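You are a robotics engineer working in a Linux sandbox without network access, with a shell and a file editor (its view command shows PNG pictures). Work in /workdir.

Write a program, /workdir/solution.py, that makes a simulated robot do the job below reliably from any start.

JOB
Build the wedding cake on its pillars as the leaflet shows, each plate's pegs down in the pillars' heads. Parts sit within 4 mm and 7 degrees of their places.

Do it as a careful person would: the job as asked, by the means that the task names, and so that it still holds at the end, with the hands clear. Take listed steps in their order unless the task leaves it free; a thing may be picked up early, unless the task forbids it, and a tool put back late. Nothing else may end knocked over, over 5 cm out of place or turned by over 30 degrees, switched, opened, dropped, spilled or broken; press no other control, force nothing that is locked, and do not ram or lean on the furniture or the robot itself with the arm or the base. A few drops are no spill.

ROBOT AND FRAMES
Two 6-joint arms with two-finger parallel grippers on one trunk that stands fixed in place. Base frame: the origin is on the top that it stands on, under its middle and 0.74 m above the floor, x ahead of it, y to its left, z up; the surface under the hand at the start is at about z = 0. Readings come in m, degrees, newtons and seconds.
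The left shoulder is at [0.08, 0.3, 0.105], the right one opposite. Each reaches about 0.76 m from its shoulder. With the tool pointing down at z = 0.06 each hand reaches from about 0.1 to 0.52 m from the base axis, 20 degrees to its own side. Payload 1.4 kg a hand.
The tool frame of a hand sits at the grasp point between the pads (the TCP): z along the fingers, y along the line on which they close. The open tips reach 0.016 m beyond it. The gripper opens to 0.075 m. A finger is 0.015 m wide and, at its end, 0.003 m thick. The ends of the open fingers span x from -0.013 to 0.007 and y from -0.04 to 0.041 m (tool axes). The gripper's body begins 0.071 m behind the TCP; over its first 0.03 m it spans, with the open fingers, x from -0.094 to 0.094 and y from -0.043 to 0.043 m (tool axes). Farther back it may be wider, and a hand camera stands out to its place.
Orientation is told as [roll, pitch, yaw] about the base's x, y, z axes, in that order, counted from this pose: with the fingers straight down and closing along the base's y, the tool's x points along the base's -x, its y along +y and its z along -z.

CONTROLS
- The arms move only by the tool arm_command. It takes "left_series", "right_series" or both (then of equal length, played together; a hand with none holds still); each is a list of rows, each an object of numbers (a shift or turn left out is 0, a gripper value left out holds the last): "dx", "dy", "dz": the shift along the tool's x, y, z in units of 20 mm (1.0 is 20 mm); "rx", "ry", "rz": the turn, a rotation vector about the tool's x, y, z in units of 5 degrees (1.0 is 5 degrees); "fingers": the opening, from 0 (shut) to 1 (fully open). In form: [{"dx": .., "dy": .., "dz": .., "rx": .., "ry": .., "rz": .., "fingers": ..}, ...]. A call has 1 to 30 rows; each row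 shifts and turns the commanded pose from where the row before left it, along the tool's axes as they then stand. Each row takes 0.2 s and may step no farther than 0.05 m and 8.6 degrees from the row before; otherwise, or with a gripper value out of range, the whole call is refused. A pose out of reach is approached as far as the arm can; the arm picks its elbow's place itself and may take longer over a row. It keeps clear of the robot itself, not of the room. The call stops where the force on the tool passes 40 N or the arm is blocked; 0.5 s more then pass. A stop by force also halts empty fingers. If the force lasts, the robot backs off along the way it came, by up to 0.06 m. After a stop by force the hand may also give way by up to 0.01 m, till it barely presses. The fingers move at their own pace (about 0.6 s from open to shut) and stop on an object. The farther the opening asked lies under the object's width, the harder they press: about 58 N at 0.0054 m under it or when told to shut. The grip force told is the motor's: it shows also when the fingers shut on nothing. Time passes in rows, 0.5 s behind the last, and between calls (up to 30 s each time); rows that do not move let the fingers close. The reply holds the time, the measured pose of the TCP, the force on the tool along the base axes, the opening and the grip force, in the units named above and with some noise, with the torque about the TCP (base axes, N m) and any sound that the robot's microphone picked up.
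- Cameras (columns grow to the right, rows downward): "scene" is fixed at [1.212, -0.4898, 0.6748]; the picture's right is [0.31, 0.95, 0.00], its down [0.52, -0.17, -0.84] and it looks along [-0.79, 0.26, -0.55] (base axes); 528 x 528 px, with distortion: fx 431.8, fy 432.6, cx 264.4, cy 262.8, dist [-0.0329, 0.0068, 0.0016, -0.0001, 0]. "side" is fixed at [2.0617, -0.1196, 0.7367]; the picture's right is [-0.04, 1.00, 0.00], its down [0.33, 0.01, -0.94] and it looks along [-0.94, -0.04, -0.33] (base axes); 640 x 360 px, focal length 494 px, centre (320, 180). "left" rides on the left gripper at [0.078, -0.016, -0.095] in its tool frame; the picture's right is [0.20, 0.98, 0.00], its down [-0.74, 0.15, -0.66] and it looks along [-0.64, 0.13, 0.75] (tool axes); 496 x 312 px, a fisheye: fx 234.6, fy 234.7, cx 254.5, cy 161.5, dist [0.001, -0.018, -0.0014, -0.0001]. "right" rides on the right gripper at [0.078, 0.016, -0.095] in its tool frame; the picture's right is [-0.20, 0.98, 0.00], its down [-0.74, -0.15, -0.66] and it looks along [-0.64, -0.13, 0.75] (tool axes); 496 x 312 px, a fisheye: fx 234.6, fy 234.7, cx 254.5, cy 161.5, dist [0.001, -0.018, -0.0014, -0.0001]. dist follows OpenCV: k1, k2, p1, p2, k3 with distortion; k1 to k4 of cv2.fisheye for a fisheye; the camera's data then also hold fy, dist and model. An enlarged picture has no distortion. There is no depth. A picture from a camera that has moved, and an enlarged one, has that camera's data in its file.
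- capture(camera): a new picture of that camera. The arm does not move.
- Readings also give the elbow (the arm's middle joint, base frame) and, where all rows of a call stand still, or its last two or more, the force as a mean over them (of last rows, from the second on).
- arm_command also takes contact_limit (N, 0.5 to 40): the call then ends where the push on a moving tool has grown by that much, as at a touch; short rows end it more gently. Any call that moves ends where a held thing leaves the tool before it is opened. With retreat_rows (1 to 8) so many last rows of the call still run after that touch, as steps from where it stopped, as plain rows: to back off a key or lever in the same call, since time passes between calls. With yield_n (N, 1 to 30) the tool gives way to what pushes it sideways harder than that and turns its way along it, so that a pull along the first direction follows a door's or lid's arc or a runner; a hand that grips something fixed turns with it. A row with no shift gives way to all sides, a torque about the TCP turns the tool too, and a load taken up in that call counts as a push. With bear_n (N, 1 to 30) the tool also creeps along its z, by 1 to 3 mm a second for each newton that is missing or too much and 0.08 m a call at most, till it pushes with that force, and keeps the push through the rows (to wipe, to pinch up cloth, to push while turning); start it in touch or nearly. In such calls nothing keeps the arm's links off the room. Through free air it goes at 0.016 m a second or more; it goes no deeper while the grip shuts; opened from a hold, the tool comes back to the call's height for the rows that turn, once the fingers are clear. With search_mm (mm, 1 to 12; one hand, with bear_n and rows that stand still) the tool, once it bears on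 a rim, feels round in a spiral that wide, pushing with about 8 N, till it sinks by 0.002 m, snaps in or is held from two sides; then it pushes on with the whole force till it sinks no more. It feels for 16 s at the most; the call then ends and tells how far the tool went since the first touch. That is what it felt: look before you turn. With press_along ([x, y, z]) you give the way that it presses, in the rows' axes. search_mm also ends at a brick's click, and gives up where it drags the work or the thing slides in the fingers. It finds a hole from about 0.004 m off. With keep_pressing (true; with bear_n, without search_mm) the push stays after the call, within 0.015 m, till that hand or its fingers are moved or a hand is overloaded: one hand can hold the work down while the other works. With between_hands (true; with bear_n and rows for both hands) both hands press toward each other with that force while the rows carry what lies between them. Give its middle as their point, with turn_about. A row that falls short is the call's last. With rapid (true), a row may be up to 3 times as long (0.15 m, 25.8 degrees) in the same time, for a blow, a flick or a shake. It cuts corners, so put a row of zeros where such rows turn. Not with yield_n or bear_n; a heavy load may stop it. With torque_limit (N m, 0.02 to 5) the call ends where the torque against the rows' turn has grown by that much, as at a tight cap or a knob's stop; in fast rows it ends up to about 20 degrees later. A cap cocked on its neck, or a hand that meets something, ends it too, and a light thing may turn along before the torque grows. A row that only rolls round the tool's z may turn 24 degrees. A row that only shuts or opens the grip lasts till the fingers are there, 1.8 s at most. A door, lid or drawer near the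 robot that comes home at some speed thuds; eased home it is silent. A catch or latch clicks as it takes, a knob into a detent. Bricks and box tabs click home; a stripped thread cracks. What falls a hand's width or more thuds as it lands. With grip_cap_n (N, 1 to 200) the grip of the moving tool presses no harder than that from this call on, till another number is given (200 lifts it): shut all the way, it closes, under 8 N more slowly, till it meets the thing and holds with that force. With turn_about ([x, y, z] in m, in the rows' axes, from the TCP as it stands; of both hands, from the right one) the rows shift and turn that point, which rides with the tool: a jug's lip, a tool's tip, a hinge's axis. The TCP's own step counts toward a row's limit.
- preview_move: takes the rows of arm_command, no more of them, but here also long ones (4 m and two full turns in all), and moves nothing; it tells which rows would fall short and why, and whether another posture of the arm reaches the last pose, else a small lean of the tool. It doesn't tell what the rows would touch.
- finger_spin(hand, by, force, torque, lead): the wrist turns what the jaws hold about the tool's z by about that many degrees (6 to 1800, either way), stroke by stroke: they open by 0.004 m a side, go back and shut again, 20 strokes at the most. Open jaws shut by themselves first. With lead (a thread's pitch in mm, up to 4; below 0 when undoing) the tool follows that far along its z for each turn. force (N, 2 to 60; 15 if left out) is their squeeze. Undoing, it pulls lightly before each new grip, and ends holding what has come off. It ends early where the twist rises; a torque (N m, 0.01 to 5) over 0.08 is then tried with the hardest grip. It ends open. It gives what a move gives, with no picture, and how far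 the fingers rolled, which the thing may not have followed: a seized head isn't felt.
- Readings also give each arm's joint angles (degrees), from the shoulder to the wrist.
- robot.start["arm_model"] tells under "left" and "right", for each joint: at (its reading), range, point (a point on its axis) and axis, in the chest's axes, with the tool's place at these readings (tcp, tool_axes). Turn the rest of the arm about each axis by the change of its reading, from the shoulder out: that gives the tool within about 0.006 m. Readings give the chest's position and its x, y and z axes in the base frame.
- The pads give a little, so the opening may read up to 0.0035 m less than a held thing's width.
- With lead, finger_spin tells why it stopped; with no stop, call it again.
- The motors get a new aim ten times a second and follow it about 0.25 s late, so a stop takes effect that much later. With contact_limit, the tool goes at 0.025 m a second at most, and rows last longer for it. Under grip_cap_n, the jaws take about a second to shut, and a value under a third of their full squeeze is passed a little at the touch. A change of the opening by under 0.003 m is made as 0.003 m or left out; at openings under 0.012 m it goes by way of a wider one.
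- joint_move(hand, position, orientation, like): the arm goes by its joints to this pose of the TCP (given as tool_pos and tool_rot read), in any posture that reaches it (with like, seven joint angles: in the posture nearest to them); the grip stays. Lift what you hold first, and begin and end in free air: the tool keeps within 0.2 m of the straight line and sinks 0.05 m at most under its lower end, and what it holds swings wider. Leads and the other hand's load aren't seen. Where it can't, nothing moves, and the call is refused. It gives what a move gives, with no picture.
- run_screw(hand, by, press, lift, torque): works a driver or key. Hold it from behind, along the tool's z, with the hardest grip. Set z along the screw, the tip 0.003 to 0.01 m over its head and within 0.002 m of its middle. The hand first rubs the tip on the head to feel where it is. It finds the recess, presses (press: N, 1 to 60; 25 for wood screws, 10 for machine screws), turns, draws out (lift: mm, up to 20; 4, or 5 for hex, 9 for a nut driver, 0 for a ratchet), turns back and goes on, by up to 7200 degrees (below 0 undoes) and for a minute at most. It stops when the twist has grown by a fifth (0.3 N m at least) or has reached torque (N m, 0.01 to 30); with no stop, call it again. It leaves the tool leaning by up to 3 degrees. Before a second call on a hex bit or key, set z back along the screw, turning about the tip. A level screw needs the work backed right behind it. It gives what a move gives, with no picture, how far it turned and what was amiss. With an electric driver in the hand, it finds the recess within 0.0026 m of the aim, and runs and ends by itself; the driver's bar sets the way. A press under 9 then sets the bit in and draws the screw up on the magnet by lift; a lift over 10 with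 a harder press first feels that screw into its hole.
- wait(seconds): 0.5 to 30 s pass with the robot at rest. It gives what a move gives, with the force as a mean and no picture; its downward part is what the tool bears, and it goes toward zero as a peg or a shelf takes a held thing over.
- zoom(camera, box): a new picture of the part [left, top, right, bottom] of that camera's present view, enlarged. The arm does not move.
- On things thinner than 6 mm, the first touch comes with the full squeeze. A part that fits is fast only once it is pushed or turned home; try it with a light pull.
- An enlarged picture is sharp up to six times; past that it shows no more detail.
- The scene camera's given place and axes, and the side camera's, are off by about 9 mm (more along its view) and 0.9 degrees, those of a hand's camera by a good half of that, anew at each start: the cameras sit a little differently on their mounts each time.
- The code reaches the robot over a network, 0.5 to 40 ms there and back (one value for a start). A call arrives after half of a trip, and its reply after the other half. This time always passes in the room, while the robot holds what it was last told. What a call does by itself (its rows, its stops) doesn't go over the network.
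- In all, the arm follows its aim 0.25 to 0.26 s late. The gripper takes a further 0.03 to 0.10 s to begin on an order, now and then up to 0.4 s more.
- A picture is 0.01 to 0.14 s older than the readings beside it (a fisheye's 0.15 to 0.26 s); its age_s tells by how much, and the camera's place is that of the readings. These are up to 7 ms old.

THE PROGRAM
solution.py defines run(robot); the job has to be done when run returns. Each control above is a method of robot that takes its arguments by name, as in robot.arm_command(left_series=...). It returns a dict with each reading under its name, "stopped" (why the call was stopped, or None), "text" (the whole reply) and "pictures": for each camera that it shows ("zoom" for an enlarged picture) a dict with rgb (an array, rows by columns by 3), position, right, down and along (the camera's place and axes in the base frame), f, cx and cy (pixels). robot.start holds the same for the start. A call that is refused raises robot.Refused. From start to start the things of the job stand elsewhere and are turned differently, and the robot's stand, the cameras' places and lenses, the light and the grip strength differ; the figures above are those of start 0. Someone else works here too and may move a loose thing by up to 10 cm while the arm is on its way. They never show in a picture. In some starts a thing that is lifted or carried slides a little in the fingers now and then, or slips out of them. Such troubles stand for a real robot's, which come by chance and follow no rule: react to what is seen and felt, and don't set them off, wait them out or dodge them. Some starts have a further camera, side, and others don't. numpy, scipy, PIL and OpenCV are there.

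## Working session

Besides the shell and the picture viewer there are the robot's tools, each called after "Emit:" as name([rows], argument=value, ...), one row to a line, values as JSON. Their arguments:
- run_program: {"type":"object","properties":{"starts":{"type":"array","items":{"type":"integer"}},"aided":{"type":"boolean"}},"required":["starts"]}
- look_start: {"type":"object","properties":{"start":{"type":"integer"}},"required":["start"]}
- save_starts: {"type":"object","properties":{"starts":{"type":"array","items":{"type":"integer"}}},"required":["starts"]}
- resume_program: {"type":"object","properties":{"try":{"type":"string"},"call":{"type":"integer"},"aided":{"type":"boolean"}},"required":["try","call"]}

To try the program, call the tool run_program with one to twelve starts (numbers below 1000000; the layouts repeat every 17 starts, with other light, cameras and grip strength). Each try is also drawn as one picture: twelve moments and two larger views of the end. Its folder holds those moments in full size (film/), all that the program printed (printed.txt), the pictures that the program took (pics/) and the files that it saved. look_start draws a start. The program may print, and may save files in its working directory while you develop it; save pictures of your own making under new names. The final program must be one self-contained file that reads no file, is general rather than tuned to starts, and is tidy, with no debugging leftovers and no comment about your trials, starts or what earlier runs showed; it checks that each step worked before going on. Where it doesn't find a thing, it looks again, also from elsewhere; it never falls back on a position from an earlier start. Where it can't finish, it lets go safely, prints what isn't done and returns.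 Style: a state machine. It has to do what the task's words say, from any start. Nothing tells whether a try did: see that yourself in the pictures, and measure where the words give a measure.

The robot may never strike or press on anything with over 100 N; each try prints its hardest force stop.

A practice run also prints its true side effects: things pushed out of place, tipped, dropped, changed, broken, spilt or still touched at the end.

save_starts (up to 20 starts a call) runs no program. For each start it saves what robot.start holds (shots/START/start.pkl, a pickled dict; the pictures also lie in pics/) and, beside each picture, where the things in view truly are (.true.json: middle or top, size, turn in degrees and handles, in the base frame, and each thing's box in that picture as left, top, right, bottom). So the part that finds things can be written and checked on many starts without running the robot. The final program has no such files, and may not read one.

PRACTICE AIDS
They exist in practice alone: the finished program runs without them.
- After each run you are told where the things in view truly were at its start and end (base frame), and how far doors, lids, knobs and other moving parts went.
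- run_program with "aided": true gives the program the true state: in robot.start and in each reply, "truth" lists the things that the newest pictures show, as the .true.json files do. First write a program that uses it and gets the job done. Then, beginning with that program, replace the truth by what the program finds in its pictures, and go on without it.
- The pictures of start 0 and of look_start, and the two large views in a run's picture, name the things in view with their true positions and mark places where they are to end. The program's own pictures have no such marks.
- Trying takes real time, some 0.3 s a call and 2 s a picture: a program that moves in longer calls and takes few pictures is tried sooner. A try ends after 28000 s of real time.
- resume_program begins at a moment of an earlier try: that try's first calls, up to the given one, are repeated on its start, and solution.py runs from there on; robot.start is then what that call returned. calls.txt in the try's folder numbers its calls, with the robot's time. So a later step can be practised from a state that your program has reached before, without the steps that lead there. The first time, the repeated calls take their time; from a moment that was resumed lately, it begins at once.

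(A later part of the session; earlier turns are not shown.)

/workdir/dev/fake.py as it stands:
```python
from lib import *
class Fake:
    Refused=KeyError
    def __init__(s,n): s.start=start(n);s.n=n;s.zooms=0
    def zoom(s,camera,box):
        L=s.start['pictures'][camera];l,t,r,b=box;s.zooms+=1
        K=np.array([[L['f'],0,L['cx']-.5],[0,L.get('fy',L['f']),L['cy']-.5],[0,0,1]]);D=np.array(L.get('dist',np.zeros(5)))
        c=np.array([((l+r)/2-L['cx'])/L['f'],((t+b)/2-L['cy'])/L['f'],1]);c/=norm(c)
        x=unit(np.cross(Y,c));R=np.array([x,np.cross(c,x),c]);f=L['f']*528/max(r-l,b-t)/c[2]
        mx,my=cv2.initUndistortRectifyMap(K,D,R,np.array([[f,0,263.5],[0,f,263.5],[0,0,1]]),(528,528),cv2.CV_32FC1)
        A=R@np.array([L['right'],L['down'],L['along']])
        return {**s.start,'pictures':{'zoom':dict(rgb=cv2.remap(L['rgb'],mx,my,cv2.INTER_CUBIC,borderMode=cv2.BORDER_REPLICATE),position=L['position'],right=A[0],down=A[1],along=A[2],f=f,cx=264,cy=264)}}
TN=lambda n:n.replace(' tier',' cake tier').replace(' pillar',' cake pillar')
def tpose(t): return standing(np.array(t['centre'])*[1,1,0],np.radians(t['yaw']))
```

```bash
cd /workdir; cat src/h_pilot.py src/i_plans.py
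```

```text
# ---------------------------------------------------------------- finding room for an arm

class Pilot:
    """Rates an arm's poses by the room round them, and finds clear ways between them."""

    PARKED = np.radians([0, -20, 70, 65, 90, 0])
    EFFORT = np.array([2, 2, 1.5, 1, 0.7, 0.4])
    STRETCHED = 31 * DEG        # with its elbow bent less, the arm has no reach left for corrections
    LOOSE_THINGS = slab([-2, -2, -1], [2, 2, 0.09])

    def __init__(self, world, arm, other):
        self.world, self.arm, self.other = world, arm, other
        self.whim, self.chance = 0.0, np.random.default_rng(0)      # noise on the costs varies a second try

    def load(self):
        return [thing for thing in self.world.things if thing.carrier is self.arm]

    def load_points(self):
        """Points round what the hand holds, in the tool's frame."""
        return np.reshape([solid.moved(thing.local).rims() for thing in self.load()
                           for solid in thing.kind.body + thing.kind.feet], (-1, 3))

    def has_tier(self):
        return any(isinstance(thing.kind, Tier) for thing in self.load())

    def obstacles(self, without=()):
        robot = [World.MAST, self.arm.kinematics.turret] + self.other.solids()
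        return robot + self.world.solids([*without, *self.load()])

    def gaps(self, q, solids, opening):
        """The room round the arm, the fingers and their load at each set of joint angles."""
        points = apply(self.arm.calibration.tool(q), np.r_[finger_points(opening), self.load_points()])
        return np.minimum(clearance(*self.arm.calibration.spheres(q), solids), clearance(points, 0, solids))

    def rate(self, paths, opening, work=(), without=(), room=20 * MM):
        """The cost of each row of tool poses; the fingers may come close to the things in `work`."""
        q = self.arm.calibration.joints(paths)
        slack = np.fmin(self.arm.kinematics.slack(q), q[..., 2] - self.STRETCHED).min(-1)
        costs, ok = np.full(slack.shape, np.inf), slack > 3 * DEG
        if ok.any():
            q, slack = q[ok], slack[ok]
            body = clearance(*self.arm.calibration.spheres(q), [World.TABLE] + self.obstacles(without))
            fingers = clearance(apply(paths[ok], finger_points(opening)), 0, self.obstacles([*work, *without]))
            gap = np.minimum(body, 2 * fingers).min(-1)
            wrist = norm(q[:, 0, 4:] - [np.pi / 2, 0])
            cost = np.maximum(room / np.maximum(gap, 1e-4), 1) ** 1.5 + np.maximum(15 * DEG / slack, 1) / 2 + 0.3 * wrist
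            costs[ok] = np.where(gap > 3 * MM, cost + self.whim * self.chance.random(len(cost)), np.inf)
        return costs

    def waypoints(self, start, goal):
        """Sets of joint angles above the direct way; a load keeps the tilt it would have on that way."""
        share, rise, out, nod = grid(np.linspace(0, 1, 4), (0, 0.05, 0.1, 0.17), (-0.07, 0, 0.07),
                                     (0,) if self.has_tier() else (0, 25 * DEG))
        q = start + share[:, None] * (goal - start)
        poses = self.arm.calibration.tool(q)
        nods = rot(-nod[:, None] * radial(q[:, 0] + np.pi / 2))
        q = self.arm.calibration.joints(frame(origin(poses) + rise[:, None] * Z + out[:, None] * radial(q[:, 0]),
                                              nods @ poses[:, :3, :3]))
        return q[self.arm.kinematics.slack(q) > 3 * DEG]

    def route(self, goal, opening):
        """The shortest way to the joint angles, with as much room as can be had."""
        solids, start = [World.TABLE] + self.obstacles(), self.arm.joints
        nodes = np.r_[[start, goal], self.waypoints(start, goal)]
        gaps = self.gaps(nodes, solids, opening)
        for room in (60 * MM, 30 * MM, 12 * MM):
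            lengths = cdist(nodes * self.EFFORT, nodes * self.EFFORT) + 0.1
            lengths[:, 2:][:, gaps[2:] < room] = np.inf
            needed, clear = np.minimum(gaps, room) - 4 * MM, set()
            for _ in range(120):
                before, way = dijkstra(lengths, indices=0, return_predecessors=True)[1], [1]
                if before[1] < 0:
                    break
                while way[0]:
                    way.insert(0, before[way[0]])
                for a, b in set(zip(way, way[1:])) - clear:
                    share = np.linspace(0, 1, 8 + int(8 * lengths[a, b]))
                    along = self.gaps(nodes[a] + share[:, None] * (nodes[b] - nodes[a]), solids, opening)
                    if (along < needed[a] + share ** 2 * (3 - 2 * share) * (needed[b] - needed[a])).any():
                        lengths[a, b] = np.inf
                        break
                    clear.add((a, b))
                else:
                    return list(nodes[way[1:]])
        raise Trouble(f"there is no clear way for the {self.arm.side} arm")

    def go(self, pose, opening=None):
        self.travel(self.arm.kinematics.inverse(self.arm.reading_for(pose)), opening)

    def travel(self, goal, opening=None):
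        stops = self.route(goal, max(self.arm.opening, opening or 0))
        self.arm.swing(stops, 20 * MM if self.load() else 35 * MM, opening=opening)

    def park(self):
        if np.abs(self.arm.joints - self.PARKED).max() > 5 * DEG and not self.has_tier():
            self.travel(self.PARKED)

    def withdraw(self, back):
        """Takes a hand that is close to something back, if it is empty, and up into free air."""
        arm = self.arm
        if not self.load():
            arm.open()
        if self.gaps(arm.joints, [World.TABLE] + self.obstacles(), arm.opening) < 20 * MM:
            behind = backed(arm.pose, 0 if self.load() else back)
            for pose in raised(behind, np.array([0, 0.02, 0.04, 0.06])):
                if arm.slack(pose) > 0:
                    arm.shift(pose)

    def lookouts(self, centre, count):
        """Postures, as unlike each other as can be, from which the hand's camera sees a point."""
        ahead = centre - self.arm.kinematics.foot
        aside, tilt, roll, bearing, distance = grid(range(-50, 51, 20), (15, 35, 55, 75), range(-80, 81, 40),
                                                    (-30, 0, 30), np.array([0.21, 0.27]) + 0.05 * (centre[2] < 0.05))
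        turned = pointing(np.arctan2(ahead[1], ahead[0]) + aside * DEG, tilt * DEG, roll * DEG)
        sight = unit(np.c_[np.tan(bearing * DEG), 0 * bearing - 0.3, 0 * bearing + 1]) * distance[:, None]
        poses = frame(centre - origin(turned @ self.arm.mount @ frame(sight))) @ turned
        q = self.arm.calibration.joints(poses)
        q = q[(self.arm.kinematics.slack(q) > 8 * DEG) & (origin(poses @ self.arm.mount)[:, 2] - centre[2] > distance / 2)]
        q = q[self.gaps(q, [self.LOOSE_THINGS] + self.obstacles(), FULL_OPENING) > 50 * MM] if len(q) else q
        if not len(q):
            return []
        chosen = [q[norm(q - np.median(q, 0)).argmin()]]
        while len(chosen) < count:
            chosen.append(q[cdist(q * self.EFFORT, chosen * self.EFFORT).min(1).argmax()])
        tour = [chosen.pop(0)]
        while chosen:
            tour.append(chosen.pop(norm((chosen - tour[-1]) * self.EFFORT).argmin()))
        return tour


# ---------------------------------------------------------------- choosing grips

Step = namedtuple("Step", "kind carrier seat")                  # seat: the place in the carrier's frame
Pick = namedtuple("Pick", "cost pilot thing hold spin grip")    # the grip is that on the thing turned by the spin
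Pinch = namedtuple("Pinch", "cost tool ahead rise")
Nudge = namedtuple("Nudge", "cost thing tool distance")

PUSH_OPENING = 56 * MM
FINGER_TIP = FINGER[0, 0]
LONGEST_TURN = 28 * DEG     # how far the closing fingers can turn the heart in its socket
SLOPES = {25 * DEG: 0, 30 * DEG: 0.5, 35 * DEG: 4.5}    # a flat and skew pinch gets the most of a plate
SKEWS = {45 * DEG: 0, 25 * DEG: 0.6, 0: 1.2}


def cheapest(options, complaint):
    best = min(options, key=lambda option: option[0], default=(np.inf,))
    if not np.isfinite(best[0]):
        raise Trouble(complaint)
    return best


def lowest(poses, points):
    return apply(poses, points)[..., 2].min(-1)


def drawn_back(tools):
    """For each pose a path of two: the pose, and the one with the fingers drawn off a plate."""
    return np.stack([tools, tools @ frame(-50 * MM * Z)], 1)


def best_seat(pilot, step, thing, grip, opening):
    """The cost and the pose, in its carrier's frame, of the seat that a thing is best set into with this grip."""
    tier = isinstance(step.kind, Tier)
    turns = np.arange(0, 360, 120 if tier else 10) * DEG
    places = frame(step.seat) @ turn(Z, turns)
    tools = step.carrier.pose @ places @ grip
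    paths = raised(tools[:, None], np.array([0, 0.5, 1]) * (step.kind.depth + 40 * MM))
    if tier:
        costs = pilot.rate(np.concatenate([paths, drawn_back(tools)], 1), opening, without=[thing]) + 0.5 * (turns > 0)
    else:
        costs = pilot.rate(paths, opening, [step.carrier], [thing])
    if step.kind is HEART:      # unless it faces the front, it has to be turned afterwards
        costs += 2 * np.ceil(np.abs(wrap(turns, HEART.symmetry)).round(3) / LONGEST_TURN)
    return costs.min(), places[costs.argmin()]


def rate_grips(pilot, part, hold, grips):
    """The cost of coming down on a part with each of the grips."""
    tools = part.pose @ grips
    costs = pilot.rate(raised(tools[:, None], np.array([0, 0.035, 0.07])), hold.opening, [part.carrier], [part])
    return np.where(lowest(tools, finger_points(hold.opening)) > 1 * MM, costs, np.inf)


def plan_pick(pilots, step, parts):
    """Chooses the arm, the part and the grip for a step with a small part. A fallen part goes first; where
    no grip on it suits the seat, it is at last taken with any grip, so as to be laid down another way."""
    picks = []
    for (rank, hold), pilot in itertools.product(enumerate(step.kind.holds), pilots):
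        for heading, tilt in itertools.product(hold.headings, hold.tilts):
            grip = hold.grip(heading, tilt)
            cost = best_seat(pilot, step, parts[0], grip, hold.opening)[0] + 0.5 * abs(tilt - 35 * DEG) + 10 * rank
            for part in parts:
                base = cost if part.carrier else min(cost - 30, 100 + 10 * (abs(tilt) < 65 * DEG))
                if np.isfinite(base):
                    costs = base + rate_grips(pilot, part, hold, turn(Z, hold.spins) @ grip)
                    picks.append(Pick(costs.min(), pilot, part, hold, hold.spins[costs.argmin()], grip))
    return cheapest(picks, f"no grip on the {step.kind.name} can be reached")


def plan_turn(pilots, heart):
    """Chooses the first of the pinches that turn the seated heart to the front, one way round or the other."""
    hold, askew, plans = HEART.holds[0], wrap(yaw_of(heart.local), HEART.symmetry), []
    grips = np.concatenate([hold.grip(heading, hold.tilts) for heading in hold.headings])

    def pinch(spin):
        rated = [(pilot, rate_grips(pilot, heart, hold, turn(Z, spin) @ grips)) for pilot in pilots]
        return min((Pick(costs.min(), pilot, heart, hold, spin, grips[costs.argmin()]) for pilot, costs in rated),
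                   key=lambda pick: pick.cost)

    for angle in (-askew, np.sign(askew) * HEART.symmetry - askew):
        pinches = [pinch(spin) for spin in np.linspace(0, angle, int(abs(angle) / LONGEST_TURN) + 2)[1:]]
        plans.append(pinches[0]._replace(cost=sum(each.cost for each in pinches)))
    return cheapest(plans, "the heart topper cannot be reached to turn it")


def pinch_opening(slope):
    """With the lower fingertip on the table, the upper one just clears the plate."""
    return (MIDDLE.deck + 1.5 * MM) / np.cos(slope) - FINGER[0, 2]


def pinch_grip(tier, slope, side, skew):
    """The tool's pose with one fingertip on the table under a tier's plate and the other at the cake.
    The fingers point past the tier's middle by `skew`, with their straight edges towards it."""
    turned, opening = pointing(0, np.pi / 2 - slope, side * np.pi / 2), pinch_opening(slope)
    up = np.sign(turned[2, 1])
    upper, lower = apply(turned, np.array([[FINGER_EDGE * (skew > 0), up * opening / 2, FINGER_TIP],
                                           [0, -up * (opening / 2 + FINGER[0, 2]), FINGER_TIP]]))
    return frame((-tier.radius * radial(side * skew) - upper) * [1, 1, 0] - lower * Z) @ turned


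def lifting(tool, ahead, rise, shares):
    """Poses on which a pinched tier is lifted while the hand comes level."""
    heading, slope = heading_of(tool), np.arcsin(-tool[2, 2])
    way = [frame(origin(tool) + share * rise * Z + share ** 2 * ahead * heading,
                 rot(np.cross(heading, Z) * slope * share) @ tool[:3, :3]) for share in shares]
    return np.stack(way, -3)


def plan_pinch(pilot, thing):
    """Chooses from where to pinch a tier on the table, and how to lift it."""
    options, plans = [], [Pinch(np.inf, None, 0, 0)]
    for slope, side, skew in itertools.product(SLOPES, (-1, 1), SKEWS):
        tools = standing(origin(thing.pose), np.arange(-120, 121, 4) * DEG) @ pinch_grip(thing.kind, slope, side, skew)
        before = backed(tools, 22 * MM)
        costs = pilot.rate(np.stack([tools, before, raised(before, 0.04), raised(before, 0.09)], 1),
                           pinch_opening(slope), [thing], room=12 * MM)
        costs += (SLOPES[slope] + SKEWS[skew]) * (1 if thing.kind is MIDDLE else 0.4)
        options += [(costs[i], tools[i]) for i in costs.argsort()[:2] if np.isfinite(costs[i])]
    for cost, tool in sorted(options, key=lambda option: option[0])[:6]:
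        ahead, rise = grid((0, 0.04, 0.08, 0.12), (0.13, 0.17, 0.21, 0.25))
        paths = lifting(tool, ahead[:, None], rise[:, None], np.linspace(0.2, 1, 5))
        costs = pilot.rate(paths, 6 * MM, without=[thing], room=12 * MM) + 8 * ahead + 6 * rise
        plans.append(Pinch(cost + costs.min(), tool, ahead[costs.argmin()], rise[costs.argmin()]))
    return min(plans, key=lambda plan: plan.cost)


def plan_nudge(pilot, wanted):
    """Chooses a push with both fingertips on some tier's plate that makes room to pinch the wanted tier."""
    world, plans = pilot.world, [Nudge(np.inf, None, None, 0)]
    loose = [tier for tier in world.tiers[1:] if tier.carrier is None]
    for distance, thing, heading in itertools.product((0.04, 0.07, 0.1, 0.13, 0.16), loose, np.radians(range(-120, 121, 15))):
        start, rims = thing.pose, thing.kind.body[1].rims()
        others = [World.MAST, pilot.arm.kinematics.turret] + world.solids([thing])
        way = frame(np.linspace(0, 1, 5)[:, None] * distance * radial(heading)) @ start
        room = clearance(apply(way, rims), 0, others)
        if (min(plan.cost for plan in plans) < 5 + 30 * distance or room.min() < min(room[0] - 2 * MM, 15 * MM)
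                or not world.on_table(apply(way[-1], 0.75 * rims))):
            continue
        tips = frame([-np.sqrt(thing.kind.plate ** 2 - (PUSH_OPENING / 2) ** 2), 0, 6 * MM])
        tools = standing(origin(start), heading) @ tips @ pointing(0, np.radians([20, 35, 50])) @ frame(-FINGER_TIP * Z)
        before = backed(tools, 25 * MM)
        costs = pilot.rate(np.stack([raised(before, 0.09), before, tools, backed(tools, -distance)], 1), PUSH_OPENING,
                           without=[thing], room=12 * MM)
        if np.isfinite(costs.min()):
            thing.put(way[-1])
            cost = costs.min() + plan_pinch(pilot, wanted).cost + 10 * distance
            thing.put(start)
            plans.append(Nudge(cost, thing, tools[costs.argmin()], distance))
    return min(plans, key=lambda plan: plan.cost)


def level_grips(pilot, step, tier):
    """The grips with a tier's plate between level fingers that suit its seat, each with its cost there."""
    grips = [tier.kind.hold.grip(heading, np.pi / 2, roll)
             for heading, roll in itertools.product(np.arange(0, 360, 10) * DEG, (-90 * DEG, 90 * DEG))]
    rated = [(best_seat(pilot, step, tier, grip, tier.kind.hold.opening)[0], grip) for grip in grips]
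    return [(cost, grip) for cost, grip in rated if np.isfinite(cost)]


def plan_handover(giver, taker, step, tier):
    """Chooses where the held tier is handed over, and the taker's grip."""
    given, near = inv(tier.local), (origin(tier.pose) + origin(step.carrier.pose)) / 2
    x, y, z, yaw = grid(np.arange(0.4, 0.66, 0.05), np.arange(-0.3, 0.11, 0.05), (0.17, 0.22, 0.27, 0.32),
                        np.arange(0, 360, 15) * DEG)
    places, opening, plans = standing(np.c_[x, y, z], yaw), tier.kind.hold.opening, []
    room = clearance(apply(places, tier.kind.body[1].rims()), 0, giver.world.solids([tier]))
    costs = giver.rate(drawn_back(places @ given), opening, room=40 * MM)
    costs += 4 * norm(origin(places) - near) + np.where(room > 45 * MM, 0, np.inf)
    kept = costs.argsort()[:300]
    places, costs = places[kept], costs[kept]
    for seating, grip in level_grips(taker, step, tier):
        if unit(origin(grip)[:2]) @ unit(origin(given)[:2]) < np.cos(100 * DEG):
            total = costs + seating + taker.rate(drawn_back(places @ grip), opening, without=[tier], room=40 * MM)
            plans.append((total.min(), places[total.argmin()], grip))
    return cheapest(plans, f"there is no place to hand the {tier.kind.name} over")[1:]


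def plan_retake(pilot, step, tier):
    """Chooses the grip on a tier that rests askew on its pillars."""
    plans = [(cost + pilot.rate(drawn_back((tier.pose @ grip)[None]), tier.kind.hold.opening, without=[tier])[0], grip)
             for cost, grip in level_grips(pilot, step, tier)]
    return cheapest(plans, f"the {tier.kind.name} cannot be taken up again")[1]


def plan_set_down(pilot):
    """Chooses a free place on the table for what the hand holds. Gives the tool's pose at which
    the load touches it, and that from which the fingers leave: a tier is let down flat first."""
    arm, points, tier = pilot.arm, pilot.load_points(), pilot.has_tier()
    tilt, roll = (62 * DEG, np.sign(arm.pose[2, 1]) * 90 * DEG) if tier else (5 * DEG, 0)
    x, y, heading = grid(np.arange(0.2, 0.7, 0.03), np.arange(-0.5, 0.2, 0.03), np.arange(-120, 121, 20) * DEG)
    tools = frame(np.c_[x, y, 0 * x]) @ pointing(heading, tilt, roll)
    room = clearance(apply(tools, points) * [1, 1, 0] + 5 * MM * Z, 0, pilot.obstacles())
    kept = pilot.world.on_table(apply(tools, points), 20 * MM) & (room > 10 * MM)
    tools, room = tools[kept], room[kept]
    touch = raised(tools, -lowest(tools, points))
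    leave = raised(tools, 2 * MM - lowest(tools, finger_points(arm.wide))) if tier else touch
    costs = pilot.rate(np.stack([touch, raised(touch, 60 * MM), leave, backed(leave, 25 * MM)], 1), arm.wide)
    costs += 100 * MM / room + 3 * norm(origin(touch) - origin(arm.pose))
    return cheapest(zip(costs, touch, leave), "there is no free place on the table")[1:]
```

```bash
cd /workdir; cat src/j_job.py
```

```text
# ---------------------------------------------------------------- the job

State = enum.Enum("State", "BEGIN SURVEY CALIBRATE CHOOSE PICK CLEAR_WAY NUDGE PINCH HAND_OVER SEAT CHECK FACE_FRONT "
                           "INSPECT RECOVER SEEK RETAKE SET_DOWN GIVE_UP END")

SETBACKS = Trouble, ValueError, cv2.error       # the last two: a picture or a pose that the sums cannot use


class Job:
    """The state machine. Each state is the method of its name, which returns the next state."""

    PATIENCE = 10       # troubles in one step before the job is given up
    FUMBLES = 4         # troubles with one grip before the thing is set down and taken anew

    def __init__(self, robot):
        link = Link(robot)
        self.arms = [Arm(link, "right"), Arm(link, "left")]
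        self.eyes = Eyes(link, self.arms)
        self.world = World(self.eyes)
        self.pilots = [Pilot(self.world, *self.arms), Pilot(self.world, *self.arms[::-1])]
        self.giver, self.taker = self.pilots
        bottom, middle, top = self.world.tiers
        self.steps = [Step(POSY, bottom, BOTTOM.sockets[3]),
                      *[Step(TALL, bottom, socket) for socket in BOTTOM.sockets[:3]],
                      Step(MIDDLE, bottom, (BOTTOM.height + TALL.height - MIDDLE.depth) * Z),
                      *[Step(SHORT, middle, socket) for socket in MIDDLE.sockets],
                      Step(TOP, middle, (MIDDLE.height + SHORT.height - TOP.depth) * Z),
                      Step(HEART, top, TOP.sockets[0])]
        self.done = []                      # the thing that each finished step has set
        self.calibrated = []
        self.pilot = self.thing = self.plan = None      # who works on what, and how
        self.missed = None                  # a thing that a hand's camera did not find in its place
        self.troubles = self.fumbles = self.nudges = 0

    @property
    def step(self):
        """The first step that is not done, or else the last."""
        return self.steps[min(len(self.done), len(self.steps) - 1)]

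    def run(self):
        state = State.BEGIN
        while state is not State.END:
            for pilot in self.pilots:
                pilot.whim = 0.3 * max(self.troubles - 1, 0)
            try:
                state = getattr(self, state.name.lower())()
            except SETBACKS as trouble:
                print(f"Trouble in {state.name}: {trouble}.")
                self.troubles += 1
                self.fumbles += 1
                state = State.RECOVER if self.troubles <= self.PATIENCE else State.GIVE_UP

    # ---- finding everything

    def begin(self):
        """Lifts both hands out of the view and levels the scene camera on the tiers."""
        for pilot in self.pilots:
            if origin(pilot.arm.pose)[2] < 0.16:
                pilot.arm.shift(raised(pilot.arm.pose, 60 * MM) @ turn(Y, -10 * DEG), 20 * MM)
            pilot.park()
        sightings = {tier: self.world.find(tier)[1] for tier in self.world.tiers}
        sightings = {tier: found for tier, found in sightings.items() if found.sure(0.6)}
        if sightings:
            poses = self.world.level_scene_camera(list(sightings.values()))
            self.locate(self.world.leaflet)
            for tier, pose in zip(sightings, poses):
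                self.world.stand(tier, pose)
        return State.SURVEY

    def park(self):
        for pilot in self.pilots:
            pilot.park()

    def viewpoints(self, point):
        """Brings one hand's camera after the other to places from which it sees a point; yields its arm."""
        for pilot in self.pilots:
            self.park()
            for q in [] if pilot.has_tier() else pilot.lookouts(point, 2):
                pilot.travel(q)
                pilot.arm.rest()
                yield pilot.arm
        self.park()

    def searches(self, thing):
        """Ever wider searches for a thing on the table, at last with the hands' cameras."""
        places = World.AREA if thing.lost_at is None else [thing.lost_at * [1, 1, 0]]
        if thing.local is not None:
            yield self.world.measure(thing, None, 6 * MM, FIRM)
            places = [origin(thing.pose)]
        yield self.world.find(thing)
        for place in places:
            for arm in self.viewpoints(place + thing.kind.middle):
                yield self.world.find(thing, arm, place + thing.kind.middle)

    def locate(self, thing):
        for view, found in self.searches(thing):
            if found.sure(0.52) and found.merit > 0.25:
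                self.world.stand(thing, grounded(view, found.pose))
                self.park()
                return
        raise Trouble(f"the {thing.kind.name} is not to be seen")

    def survey(self):
        """Parks the hands and finds anew whatever is not in its place."""
        self.park()
        doubtful = self.world.doubtful()
        for thing in self.world.standing:
            if thing in doubtful or thing is self.missed:
                self.locate(thing)
        self.missed = None
        return State.CALIBRATE if len(self.calibrated) < len(self.pilots) else State.CHOOSE

    def calibrate(self):
        """Looks at the bottom tier and at the fingers from many postures of one arm."""
        pilot, bottom = self.pilots[len(self.calibrated)], self.world.tiers[0]
        arm, tier_views, finger_views = pilot.arm, 0, 0
        arm.calibration, before = Calibration(arm.kinematics), bottom.pose
        for q in pilot.lookouts(bottom.middle + 25 * MM * Z, 8):
            pilot.travel(q, FULL_OPENING)
            arm.rest()
            view, found = self.world.measure(bottom, arm, (30 if tier_views else 70) * MM, [0.1] * 3 + [0.02] * 3)
            if found.sure(0.6):
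                arm.calibration.add(view, found, bottom.pose)
                tier_views += 1
            if finger_views < 3:
                view = self.eyes.look(arm, origin(arm.pose), 55 * MM)
                view.solids = []
                found = fit(view, finger_edges(arm.opening), arm.pose, [0.01] * 3 + [0.004] * 3, (24, 16, 10, 6, 3, 2))
                if found.sure(0.6):
                    arm.calibration.add(view, found)
                    finger_views += 1
        pilot.park()
        self.locate(bottom)
        off, askew = apart(before, bottom.pose)
        if off > 2 * MM or askew > 1.5 * DEG:
            raise Trouble("the bottom tier was moved during the calibration")
        if tier_views < 6 or not finger_views:
            raise Trouble(f"the {arm.side} hand's camera showed too little for a calibration")
        self.calibrated.append(pilot)
        return State.SURVEY

    def choose(self):
        """Picks the state that carries the present step on from where it stands."""
        if any(thing.lost for thing in self.world.things):
            return State.SEEK
        if len(self.done) == len(self.steps):
            return State.INSPECT if self.faces_front() else State.FACE_FRONT
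        if any(pilot.load() for pilot in self.pilots):
            if self.fumbles >= self.FUMBLES:
                return State.SET_DOWN
            return State.HAND_OVER if self.giver.has_tier() else State.SEAT
        if isinstance(self.step.kind, Part):
            return State.PICK
        self.thing = next(tier for tier in self.world.tiers if tier.kind is self.step.kind)
        return State.CLEAR_WAY if self.thing.carrier is None else State.RETAKE

    def watch(self):
        """Makes sure that nothing was moved while the hand was on its way."""
        for thing in self.world.doubtful():
            view, found = self.world.find(thing)
            if found.merit > 0.55 and apart(grounded(view, found.pose), thing.pose)[0] > 10 * MM:
                raise Trouble(f"the {thing.kind.name} has been moved")

    def sight(self, thing, arm, span=10 * MM, focus=None):
        """Moves a thing, with all that it stands on, to where the hand's camera sees it."""
        arm.rest()
        root = thing.root
        stands = root.carrier is None and root in self.world.standing
        view, found = self.world.measure(thing, arm, span, FALLEN if root in self.world.parts else UPRIGHT, focus=focus)
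        moved = found.pose @ inv(thing.pose) @ root.pose
        if not found.sure() or stands and abs(origin(moved)[2]) > 10 * MM:
            self.missed = root if stands else None
            if root in self.world.parts:
                root.lose()
            raise Trouble(f"the {thing.kind.name} is not where it was")
        root.put(moved, root.carrier)
        return view

    def sight_held(self, thing, arm):
        view, found = self.world.measure_held(thing, arm)
        if not arm.holds() or not found.sure():
            raise Trouble(f"the {thing.kind.name} is not to be seen in the fingers")
        thing.put(found.pose, arm)
        return view

    def check_pegs(self, view, tier):
        """Plans anew where a held tier's pegs prove to be turned otherwise than was thought."""
        pose = self.world.by_pegs(view, tier, tier.pose)
        if apart(pose, tier.pose)[1] > 30 * DEG:
            tier.put(alike(pose, self.world.tiers[0].pose, tier.kind.symmetry), tier.carrier)
            raise Trouble(f"the {tier.kind.name}'s pegs are not where they were thought to be")

    # ---- taking a thing up

    def grasp(self, arm, thing, hold, spin=0.0):
        arm.rest(6, opening=0, grip_cap_n=hold.force)
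        if not arm.holds(hold.width):
            if isinstance(thing.kind, Part) and self.troubles > 1 and thing not in self.done:
                thing.lose()
            raise Trouble(f"the fingers did not close on the {thing.kind.name}")
        thing.put(thing.pose @ turn(Z, spin), arm)
        self.fumbles = 0

    def reach_for(self, pick):
        """Brings the open fingers round a small part, guided by the hand's camera."""
        _, self.pilot, self.thing, hold, spin, grip = pick
        arm, part, grip = self.pilot.arm, self.thing, turn(Z, spin) @ grip
        self.pilot.go(raised(part.pose @ grip, 70 * MM), hold.opening)
        self.watch()
        for height, span in ((70 * MM, 20 * MM), (38 * MM, 8 * MM)):
            arm.approach([raised(part.pose @ grip, height)])
            self.sight(part.carrier or part, arm, span, (part.middle, 75 * MM))
        arm.approach(raised(part.pose @ grip, np.array([30, 12, 0]) * MM))
        return part.pose @ grip

    def pick(self):
        """Draws a small part out of its block, or lifts it from where it fell."""
        free = [part for part in self.world.parts if part.kind is self.step.kind and part not in self.done]
        pick = plan_pick(self.pilots, self.step, free)
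        arm, tool = pick.pilot.arm, self.reach_for(pick)
        self.grasp(arm, pick.thing, pick.hold, pick.spin)
        arm.shift(raised(tool, 30 * MM), 6 * MM)
        arm.shift(raised(tool, 70 * MM))
        arm.rest()
        self.sight_held(pick.thing, arm)
        return State.SEAT

    def come_down(self, tier, tool, back, opening):
        """Brings the fingers down to the table before a tier; gives the tool's pose, corrected by sight."""
        arm, offset = self.pilot.arm, frame(-origin(tier.pose)) @ tool
        self.pilot.go(raised(backed(tool, back), 90 * MM), opening)
        self.watch()
        for height, span in ((90 * MM, 20 * MM), (30 * MM, 10 * MM)):
            arm.approach([raised(backed(tool, back), height)])
            self.sight(tier, arm, span)
            tool = frame(origin(tier.pose)) @ offset
        arm.approach(raised(backed(tool, back), np.array([12, 5]) * MM))
        return tool

    def clear_way(self):
        """Finds the flattest pinch on the next tier, after pushing a tier aside where that helps."""
        self.pilot = self.giver
        plans = [plan_pinch(self.pilot, self.thing)]
        if plans[0].cost > 7.5 and self.nudges < 4:
            plans.append(plan_nudge(self.pilot, self.thing))
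        self.plan = cheapest(plans, f"the {self.thing.kind.name}'s plate cannot be reached")
        return State.PINCH if isinstance(self.plan, Pinch) else State.NUDGE

    def nudge(self):
        """Pushes a tier along the table by its plate."""
        arm, (_, tier, tool, distance) = self.pilot.arm, self.plan
        self.nudges += 1
        end = backed(self.come_down(tier, tool, 25 * MM, PUSH_OPENING), -distance)
        self.missed = tier
        arm.approach(backed(end, np.array([distance + 15 * MM, distance / 2, 0])))
        tier.put(frame(distance * heading_of(end)) @ tier.pose)
        arm.shift(backed(end, 25 * MM))
        arm.shift(raised(backed(end, 25 * MM), 90 * MM))
        return State.SURVEY

    def pinch(self):
        """Pinches a tier's plate on the table and lifts it level."""
        arm, tier, plan = self.pilot.arm, self.thing, self.plan
        tool = self.come_down(tier, plan.tool, 22 * MM, pinch_opening(np.arcsin(-plan.tool[2, 2])))
        arm.land(backed(tool, -3 * MM))
        arm.rest(3, opening=0, grip_cap_n=tier.kind.hold.force)
        if not 2.5 * MM < arm.opening < 12 * MM:
            raise Trouble(f"the fingers did not close on the {tier.kind.name}'s plate")
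        way = lifting(tool, plan.ahead, plan.rise, np.linspace(0, 1, 25)[1:])
        tier.carrier, tier.local = arm, inv(way[-1]) @ frame(origin(way[-1]) - origin(tool)) @ tier.pose
        self.fumbles = 0
        arm.play([arm.reading_for(pose) for pose in way])
        self.sight_lifted(tier, arm)
        return State.HAND_OVER

    def sight_lifted(self, tier, arm):
        """Finds how a tier has come to lie in the fingers, and from its pegs how it is turned."""
        arm.rest()
        tool, pose = arm.pose, tier.pose @ frame(tier.kind.hold.height * Z)
        between = frame(-tool[:3, 1] * ((origin(pose) - origin(tool)) @ tool[:3, 1])) @ tier.pose
        view, found = self.world.measure(tier, arm, 15 * MM, LOOSE, between, np.arange(-24, 25, 6) * DEG)
        if not found.sure():
            raise Trouble(f"the {tier.kind.name} is not to be seen in the fingers")
        pose = self.world.by_pegs(view, tier, found.pose)
        tier.put(alike(pose, self.world.tiers[0].pose, tier.kind.symmetry), arm)

    def take_by_rim(self, tier, grip):
        """Slides the taker's level fingers over the plate of a tier that is off the table, and shuts them."""
        arm = self.taker.arm
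        self.taker.go(tier.pose @ grip @ frame(-55 * MM * Z), tier.kind.hold.opening)
        for back, span in ((55 * MM, 25 * MM), (24 * MM, 8 * MM)):
            arm.approach([tier.pose @ grip @ frame(-back * Z)])
            self.check_pegs(self.sight(tier, arm, span), tier)
        arm.approach(tier.pose @ grip @ frame(np.outer([-10 * MM, 0], Z)))
        self.grasp(arm, tier, tier.kind.hold)
        self.pilot = self.taker

    def hand_over(self):
        """Passes the tier to the other arm, which can hold it level above the cake."""
        arm, tier = self.giver.arm, self.thing
        place, grip = plan_handover(self.giver, self.taker, self.step, tier)
        self.giver.go(place @ inv(tier.local))
        arm.rest()
        self.check_pegs(self.sight_held(tier, arm), tier)
        sag = origin(arm.command)[2] - origin(arm.reading)[2]
        self.take_by_rim(tier, grip)
        self.taker.arm.line(raised(self.taker.arm.command, sag), 5 * MM)
        arm.relax()
        arm.rest(3, opening=tier.kind.hold.opening + 8 * MM)
        arm.shift(arm.pose @ frame(-50 * MM * Z))
        self.giver.park()
        return State.SEAT

    # ---- setting a thing in its place

    def line_up(self, seat):
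        """Holds the thing just above its seat, by what the hand's camera shows of both."""
        arm, thing, carrier = self.pilot.arm, self.thing, self.step.carrier
        for gap in np.array([25, 5, 5, 5, 5, 5]) * MM:
            arm.approach([carrier.pose @ raised(seat, thing.kind.depth + gap) @ inv(thing.local)])
            self.sight(carrier, arm, gap + 2 * MM)
            self.sight_held(thing, arm)
            off, askew = apart(carrier.pose @ raised(seat, thing.kind.depth + 5 * MM), thing.pose)
            if off < 1.5 * MM and askew < 1.5 * DEG:
                return
        raise Trouble(f"the {thing.kind.name} cannot be lined up over its seat")

    def seat(self):
        """Carries the thing over its seat, lines it up and lets it down."""
        arm, thing, carrier, depth = self.pilot.arm, self.thing, self.step.carrier, self.thing.kind.depth
        cost, seat = best_seat(self.pilot, self.step, thing, inv(thing.local), arm.wide)
        if not np.isfinite(cost):
            self.fumbles += 1 if isinstance(thing.kind, Tier) else self.FUMBLES
            raise Trouble(f"the {thing.kind.name}'s seat cannot be reached with this grip")
        self.pilot.go(carrier.pose @ raised(seat, depth + 40 * MM) @ inv(thing.local))
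        self.line_up(seat)
        tool, tier = carrier.pose @ seat @ inv(thing.local), isinstance(thing.kind, Tier)
        short = 0 if tier else np.clip(2 * MM - lowest(inv(thing.local), finger_points(arm.wide)), 0, 12 * MM)
        arm.lower(raised(tool, np.linspace(depth, max(short, 1 * MM), 2 + int(depth / (8 * MM)))))
        arm.relax()
        thing.put(carrier.pose @ seat, carrier)
        arm.open()
        arm.shift(arm.pose @ frame(-50 * MM * Z) if tier else raised(arm.pose, 60 * MM))
        return State.CHECK

    def sits(self, thing, arm):
        """Whether a camera shows the thing in its place on its carrier; gives the pose seen, or None."""
        below = self.world.measure(thing.carrier, arm, 10 * MM, UPRIGHT)[1]
        place = below.pose @ thing.local
        view, found = self.world.measure(thing, arm, 4 * MM, SEATED, place)
        middle, wanted = (origin(pose @ frame(thing.kind.middle)) for pose in (found.pose, place))
        aside = norm(np.cross(middle - wanted, unit(middle - origin(view.pose))))
        askew = apart(found.pose, place)[1] if isinstance(thing.kind, Tier) else lean_of(inv(place) @ found.pose)
        if below.sure() and found.sure() and aside < 3 * MM and askew < 5 * DEG:
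            return inv(below.pose) @ found.pose

    def confirm(self, thing, arm):
        """Looks at a seated thing, and from elsewhere if need be; one that is not in its place counts as lost."""
        for camera in itertools.chain([arm], self.viewpoints(thing.middle)):
            local = self.sits(thing, camera)
            if local is not None:
                return local
        thing.lose()
        raise Trouble(f"the {thing.kind.name} does not sit in its place")

    def check(self):
        """Makes sure that the step has worked."""
        thing = self.thing
        self.pilot.arm.rest()
        local = self.confirm(thing, self.pilot.arm)
        if isinstance(thing.kind, Tier):
            thing.local = alike(local, np.eye(4), thing.kind.symmetry)
        self.done.append(thing)
        self.troubles = self.nudges = 0
        return State.SURVEY

    def faces_front(self):
        return abs(wrap(yaw_of(self.done[-1].local), HEART.symmetry)) < 3 * DEG

    def face_front(self):
        """Turns the heart in its socket towards the front, by shutting the fingers on it."""
        pick = plan_turn(self.pilots, self.done[-1])
        arm, heart, top = pick.pilot.arm, pick.thing, pick.thing.carrier
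        self.reach_for(pick)
        self.grasp(arm, heart, pick.hold, pick.spin)
        heart.put(heart.pose, top)
        arm.open()
        arm.shift(raised(arm.pose, 60 * MM))
        self.done.pop()
        return State.CHECK

    def inspect(self):
        """Looks the finished cake over once the hands are clear."""
        heart = self.done.pop()
        self.confirm(heart, None)
        self.done.append(heart)
        self.park()
        print("The cake is built.")
        return State.END

    # ---- troubles

    def clear_hands(self):
        """Notes what has left the fingers and takes the hands into free air."""
        for pilot in self.pilots:
            for thing in [] if pilot.arm.holds() else pilot.load():
                thing.lose()
        for pilot in sorted(self.pilots, key=lambda pilot: len(pilot.load())):
            pilot.withdraw(25 * MM if isinstance(self.step.kind, Tier) else 0)

    def recover(self):
        self.clear_hands()
        for thing in self.world.group(self.world.tiers[0])[1:]:
            if thing not in self.done:
                thing.lose()
        return State.SURVEY

    def leads(self, part):
        """Places where a fallen part may be: where it was lost, where the scene camera shows its like, and round."""
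        around = [part.lost_at * [1, 1, 0] + shift for shift in sorted(lattice(0.2, 0.2, X, Y), key=norm)]
        around = [place for place in around if self.world.on_table(place[None], 0.1)]
        yield self.world.below(part.lost_at)
        for place in around:
            found = self.world.hunt(part, None, place)
            if found.merit > 0.45:
                yield origin(found.pose)
        yield from around

    def seek(self):
        """Looks for a thing that has left the fingers or is not in its seat."""
        thing, step = next(thing for thing in self.world.things if thing.lost), self.step
        if isinstance(thing.kind, Tier):
            seat = step.carrier.pose @ frame(step.seat)
            found = self.world.measure(thing, None, 25 * MM, LOOSE, seat, np.arange(-60, 60, 6) * DEG)[1]
            if found.sure(0.55) and apart(found.pose, seat)[0] < 35 * MM:
                thing.put(alike(found.pose, seat, thing.kind.likeness), step.carrier)
            else:
                self.locate(thing)
            return State.SURVEY
        for place in self.leads(thing):
            for arm in self.viewpoints(place):
                found = self.world.hunt(thing, arm, place)
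                if found.merit > 0.55:
                    thing.put(found.pose)
                    return State.SURVEY
        print(f"The {thing.kind.name} is not to be found.")
        return State.GIVE_UP

    def retake(self):
        """Lifts a tier that has come to rest askew on its pillars."""
        self.take_by_rim(self.thing, plan_retake(self.taker, self.step, self.thing))
        self.taker.arm.approach(raised(self.taker.arm.pose, np.array([15, 30]) * MM))
        return State.SEAT

    def set_down(self):
        """Lays what a hand holds on a free part of the table."""
        self.fumbles = 0
        for pilot in self.pilots:
            for thing in pilot.load():
                arm, (touch, leave) = pilot.arm, plan_set_down(pilot)
                pilot.go(raised(touch, 60 * MM))
                arm.approach(raised(touch, np.array([30, 8]) * MM))
                arm.shift(touch, 3 * MM)
                thing.lose()
                arm.relax()
                arm.open()
                arm.shift(leave, 4 * MM)
                arm.shift(backed(leave, 25 * MM * isinstance(thing.kind, Tier)), 5 * MM)
                arm.shift(raised(arm.pose, 60 * MM))
        return State.SURVEY

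    def give_up(self):
        """Lets go safely and tells what is not done."""
        for action in (self.clear_hands, self.set_down, self.park):
            with contextlib.suppress(*SETBACKS):
                action()
        left = [step.kind.name for step in self.steps[len(self.done):]] or ["turning the heart topper to the front"]
        print("Not done: " + ", ".join(left) + ".")
        return State.END


def run(robot):
    Job(robot).run()
```

```bash
cd /workdir; ls; ls runs | head -80; ls shots | head -50; ls dev; cat dev/mk.sh; cat dev/t15.py
```

```text
__pycache__
dev
old
pics
runs
shots
solution.py
src
src_ctx6
start0
002_start13
003_start11
004_start0
005_start16
006_start16
007_start16
007_start3
008_start0
008_start12
008_start13
009_start12
010_start13
011_start13
012_start13
013_start0
013_start1
013_start12
013_start16
013_start2
013_start9
014_start9
015_start0
015_start1
015_start11
015_start13
015_start16
015_start3
016_start0
016_start12
016_start13
016_start16
016_start3
016_start5
017_start17
017_start18
017_start19
017_start20
017_start21
017_start22
017_start23
017_start24
017_start25
017_start26
017_start27
017_start28
018_start34
018_start35
018_start36
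018_start37
018_start38
018_start39
018_start40
018_start41
018_start42
018_start43
018_start44
018_start45
0
1
10
11
12
13
14
15
16
2
3
4
5
6
7
8
9
base0.py
devhooks.py
dl.py
e1.py
e10.py
e2.py
e3.py
e4.py
e5.py
e6.py
e7.py
e8.py
e9.py
fake.py
fit0.py
fitparts.py
g1.py
g2.py
g3.py
g4.py
inject.py
k1.py
k2.py
k3.py
lib.py
mk.sh
shapefit.py
t1.py
t10.py
t11.py
t12.py
t13.py
t14.py
t15.py
t16.py
t17.py
t18.py
t19.py
t2.py
t20.py
t21.py
t22.py
t23.py
t24.py
t25.py
t26.py
t27.py
t28.py
t29.py
t3.py
t4.py
t5.py
t6.py
trace.py
x0.py
#!/bin/bash
cd /workdir; cat src/[a-z]_*.py dev/devhooks.py $(for f in "$@"; do echo dev/$f.py; done) > solution.py; python3 -m py_compile solution.py
from fake import *
import time
QUICK=os.environ.get('Q')
def setq(L,arm,q):
    T=arm.kinematics.forward(q);L.reply={**L.reply,arm.side+'_tool_pos':origin(T),arm.side+'_tool_rot':Rotation.from_matrix((T@turn(Y,-np.pi))[:3,:3]).as_euler('xyz',degrees=True)};arm.command=arm.reading
def world(n,seed=None):
    J=Job(Fake(n));L=J.eyes.link;arms=J.arms;W=J.world;t=truth(n)
    for th in W.things[:6]: W.stand(th,tpose(t[TN(th.kind.name)][0]))
    if seed is not None:
        rng=np.random.default_rng(seed);th=W.things[1+rng.integers(5)];P=th.pose
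        while 1:
            th.put(frame(rng.uniform(.04,.1)*radial(np.array(rng.uniform(0,7))))@P@turn(Z,rng.uniform(-.3,.3)))
            b=th.solids()[-1];pts=b.rims() if b.round else apply(b.pose,(grid([-1,-.5,0,.5,1],[-1,0,1],[-1,1]).T*b.half))
            if clearance(pts,0,W.solids(W.group(th))+[World.MAST,post(.07,0,1,np.array([.06,-.3,0]))])>.005 and (pts[:,0]+pts[:,1]).max()<.49: break
        print('moved',th.kind.name,diff(th.pose,P))
    for a in arms: setq(L,a,Pilot.PARKED)
    return J
def hd(T): return np.degrees(np.arctan2(T[1,2],T[0,2])).round()
def sim(n,seed=None):
    J=world(n,seed);L=J.eyes.link;arms=J.arms;W=J.world;P=J.pilots;t0=time.time();o=[]
    def go(p,T,w=.03):
        q=p.arm.calibration.joints(T) if T.shape==(4,4) else T;r=p.route(q,w);setq(L,p.arm,q);return len(r)
    for st in J.steps:
      try:
        if isinstance(st.kind,Tier):
          th=J.thing=[x for x in W.tiers if x.kind is st.kind][0];J.nudges=0
          if QUICK=='h': th.carrier,th.local=st.carrier,frame(st.seat)
          else:
            while J.clear_way() is State.NUDGE:
                nd=J.plan;J.nudges+=1;go(P[0],raised(backed(nd.tool,.025),.09),.056);nd.thing.put(frame(nd.distance*heading_of(nd.tool))@nd.thing.pose);setq(L,arms[0],Pilot.PARKED);o.append(f'NUDGE {nd.thing.kind.name[:3]} {nd.cost:.1f} {nd.distance} h{hd(nd.tool)}')
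            pl=J.plan
            _,T,ah,ri=pl;G=inv(th.pose)@T
            q=arms[0].calibration.joints(T);gap=clearance(*arms[0].calibration.spheres(q),P[0].obstacles()+[World.TABLE])
            k=[go(P[0],raised(backed(T,.022),.09))]
            E=lifting(T,ah,ri,[1])[0];setq(L,arms[0],arms[0].calibration.joints(E));th.carrier=arms[0];th.local=inv(st.kind.hold.grip(np.arctan2(G[1,2],G[0,2]),np.pi/2,np.sign(G[2,1])*np.pi/2))
            H,G2=plan_handover(P[0],P[1],st,th);k+=[go(P[0],H@inv(th.local)),go(P[1],H@G2@frame(-.05*Z))];setq(L,arms[1],arms[1].calibration.joints(H@G2));setq(L,arms[0],arms[0].calibration.joints(arms[0].pose@frame(-.05*Z)));hr=hd(arms[0].pose);th.put(H,arms[1]);k+=[go(P[0],Pilot.PARKED)]
            c,S=best_seat(P[1],st,th,G2,.024);k+=[go(P[1],raised(st.carrier.pose@S@G2,.05))];th.carrier,th.local=st.carrier,S;G2=inv(frame(st.seat))@S@G2;th.local=frame(st.seat);setq(L,arms[1],arms[1].calibration.joints(th.pose@G2@frame(-.05*Z)));k+=[go(P[1],Pilot.PARKED)]
            o.append(f'| {st.kind.name[:3]} e{np.degrees(np.arcsin(-T[2,2])):.0f}/{pl.cost:.1f} gap{gap*1e3:.0f} seat {c:.1f} k{np.degrees(yaw_of(S)):.0f}')
        elif QUICK and not(QUICK=='h' and st.kind is HEART): th=[x for x in W.parts if x.kind is st.kind and x not in J.done][0];th.carrier,th.local=st.carrier,frame(st.seat)
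        else:
            pk=plan_pick(P,st,[x for x in W.parts if x.kind is st.kind and x not in J.done]);p=pk.pilot;th=pk.thing;k=[go(p,raised(th.pose@turn(Z,pk.spin)@pk.grip,.07))]
            th.carrier,th.local=p.arm,inv(pk.grip);c,S=best_seat(p,st,th,pk.grip,pk.hold.opening);k+=[go(p,raised(st.carrier.pose@S@pk.grip,.062))];th.carrier,th.local=st.carrier,S;k+=[go(p,Pilot.PARKED)]
            o.append(f'{st.kind.name[0]}{st.kind.holds.index(pk.hold) if pk.hold is st.kind.holds[0] else 1}:{p.arm.side[0]}{180-np.degrees(lean_of(pk.grip)):.0f}/{pk.cost:.0f}'+(f' spin{np.degrees(pk.spin):.0f} yaw{np.degrees(yaw_of(S)):.0f}' if st.kind is HEART else ''))
        J.done.append(th)
        while st.kind is HEART and not J.faces_front():
            pk=plan_turn(P,th);go(pk.pilot,raised(th.pose@turn(Z,pk.spin)@pk.grip,.07));th.local=th.local@turn(Z,pk.spin);go(pk.pilot,Pilot.PARKED);o.append(f'T:{pk.pilot.arm.side[0]}{180-np.degrees(lean_of(pk.grip)):.0f}/{pk.cost:.0f} {np.degrees(pk.spin):.0f}')
      except Trouble as e: o.append(f'FAIL {st.kind.name} {e}');break
    print(n,f'{time.time()-t0:.0f}s',*o,flush=True)
if __name__=='__main__':
    for a in sys.argv[1:]: sim(*map(int,a.split(':')))
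```

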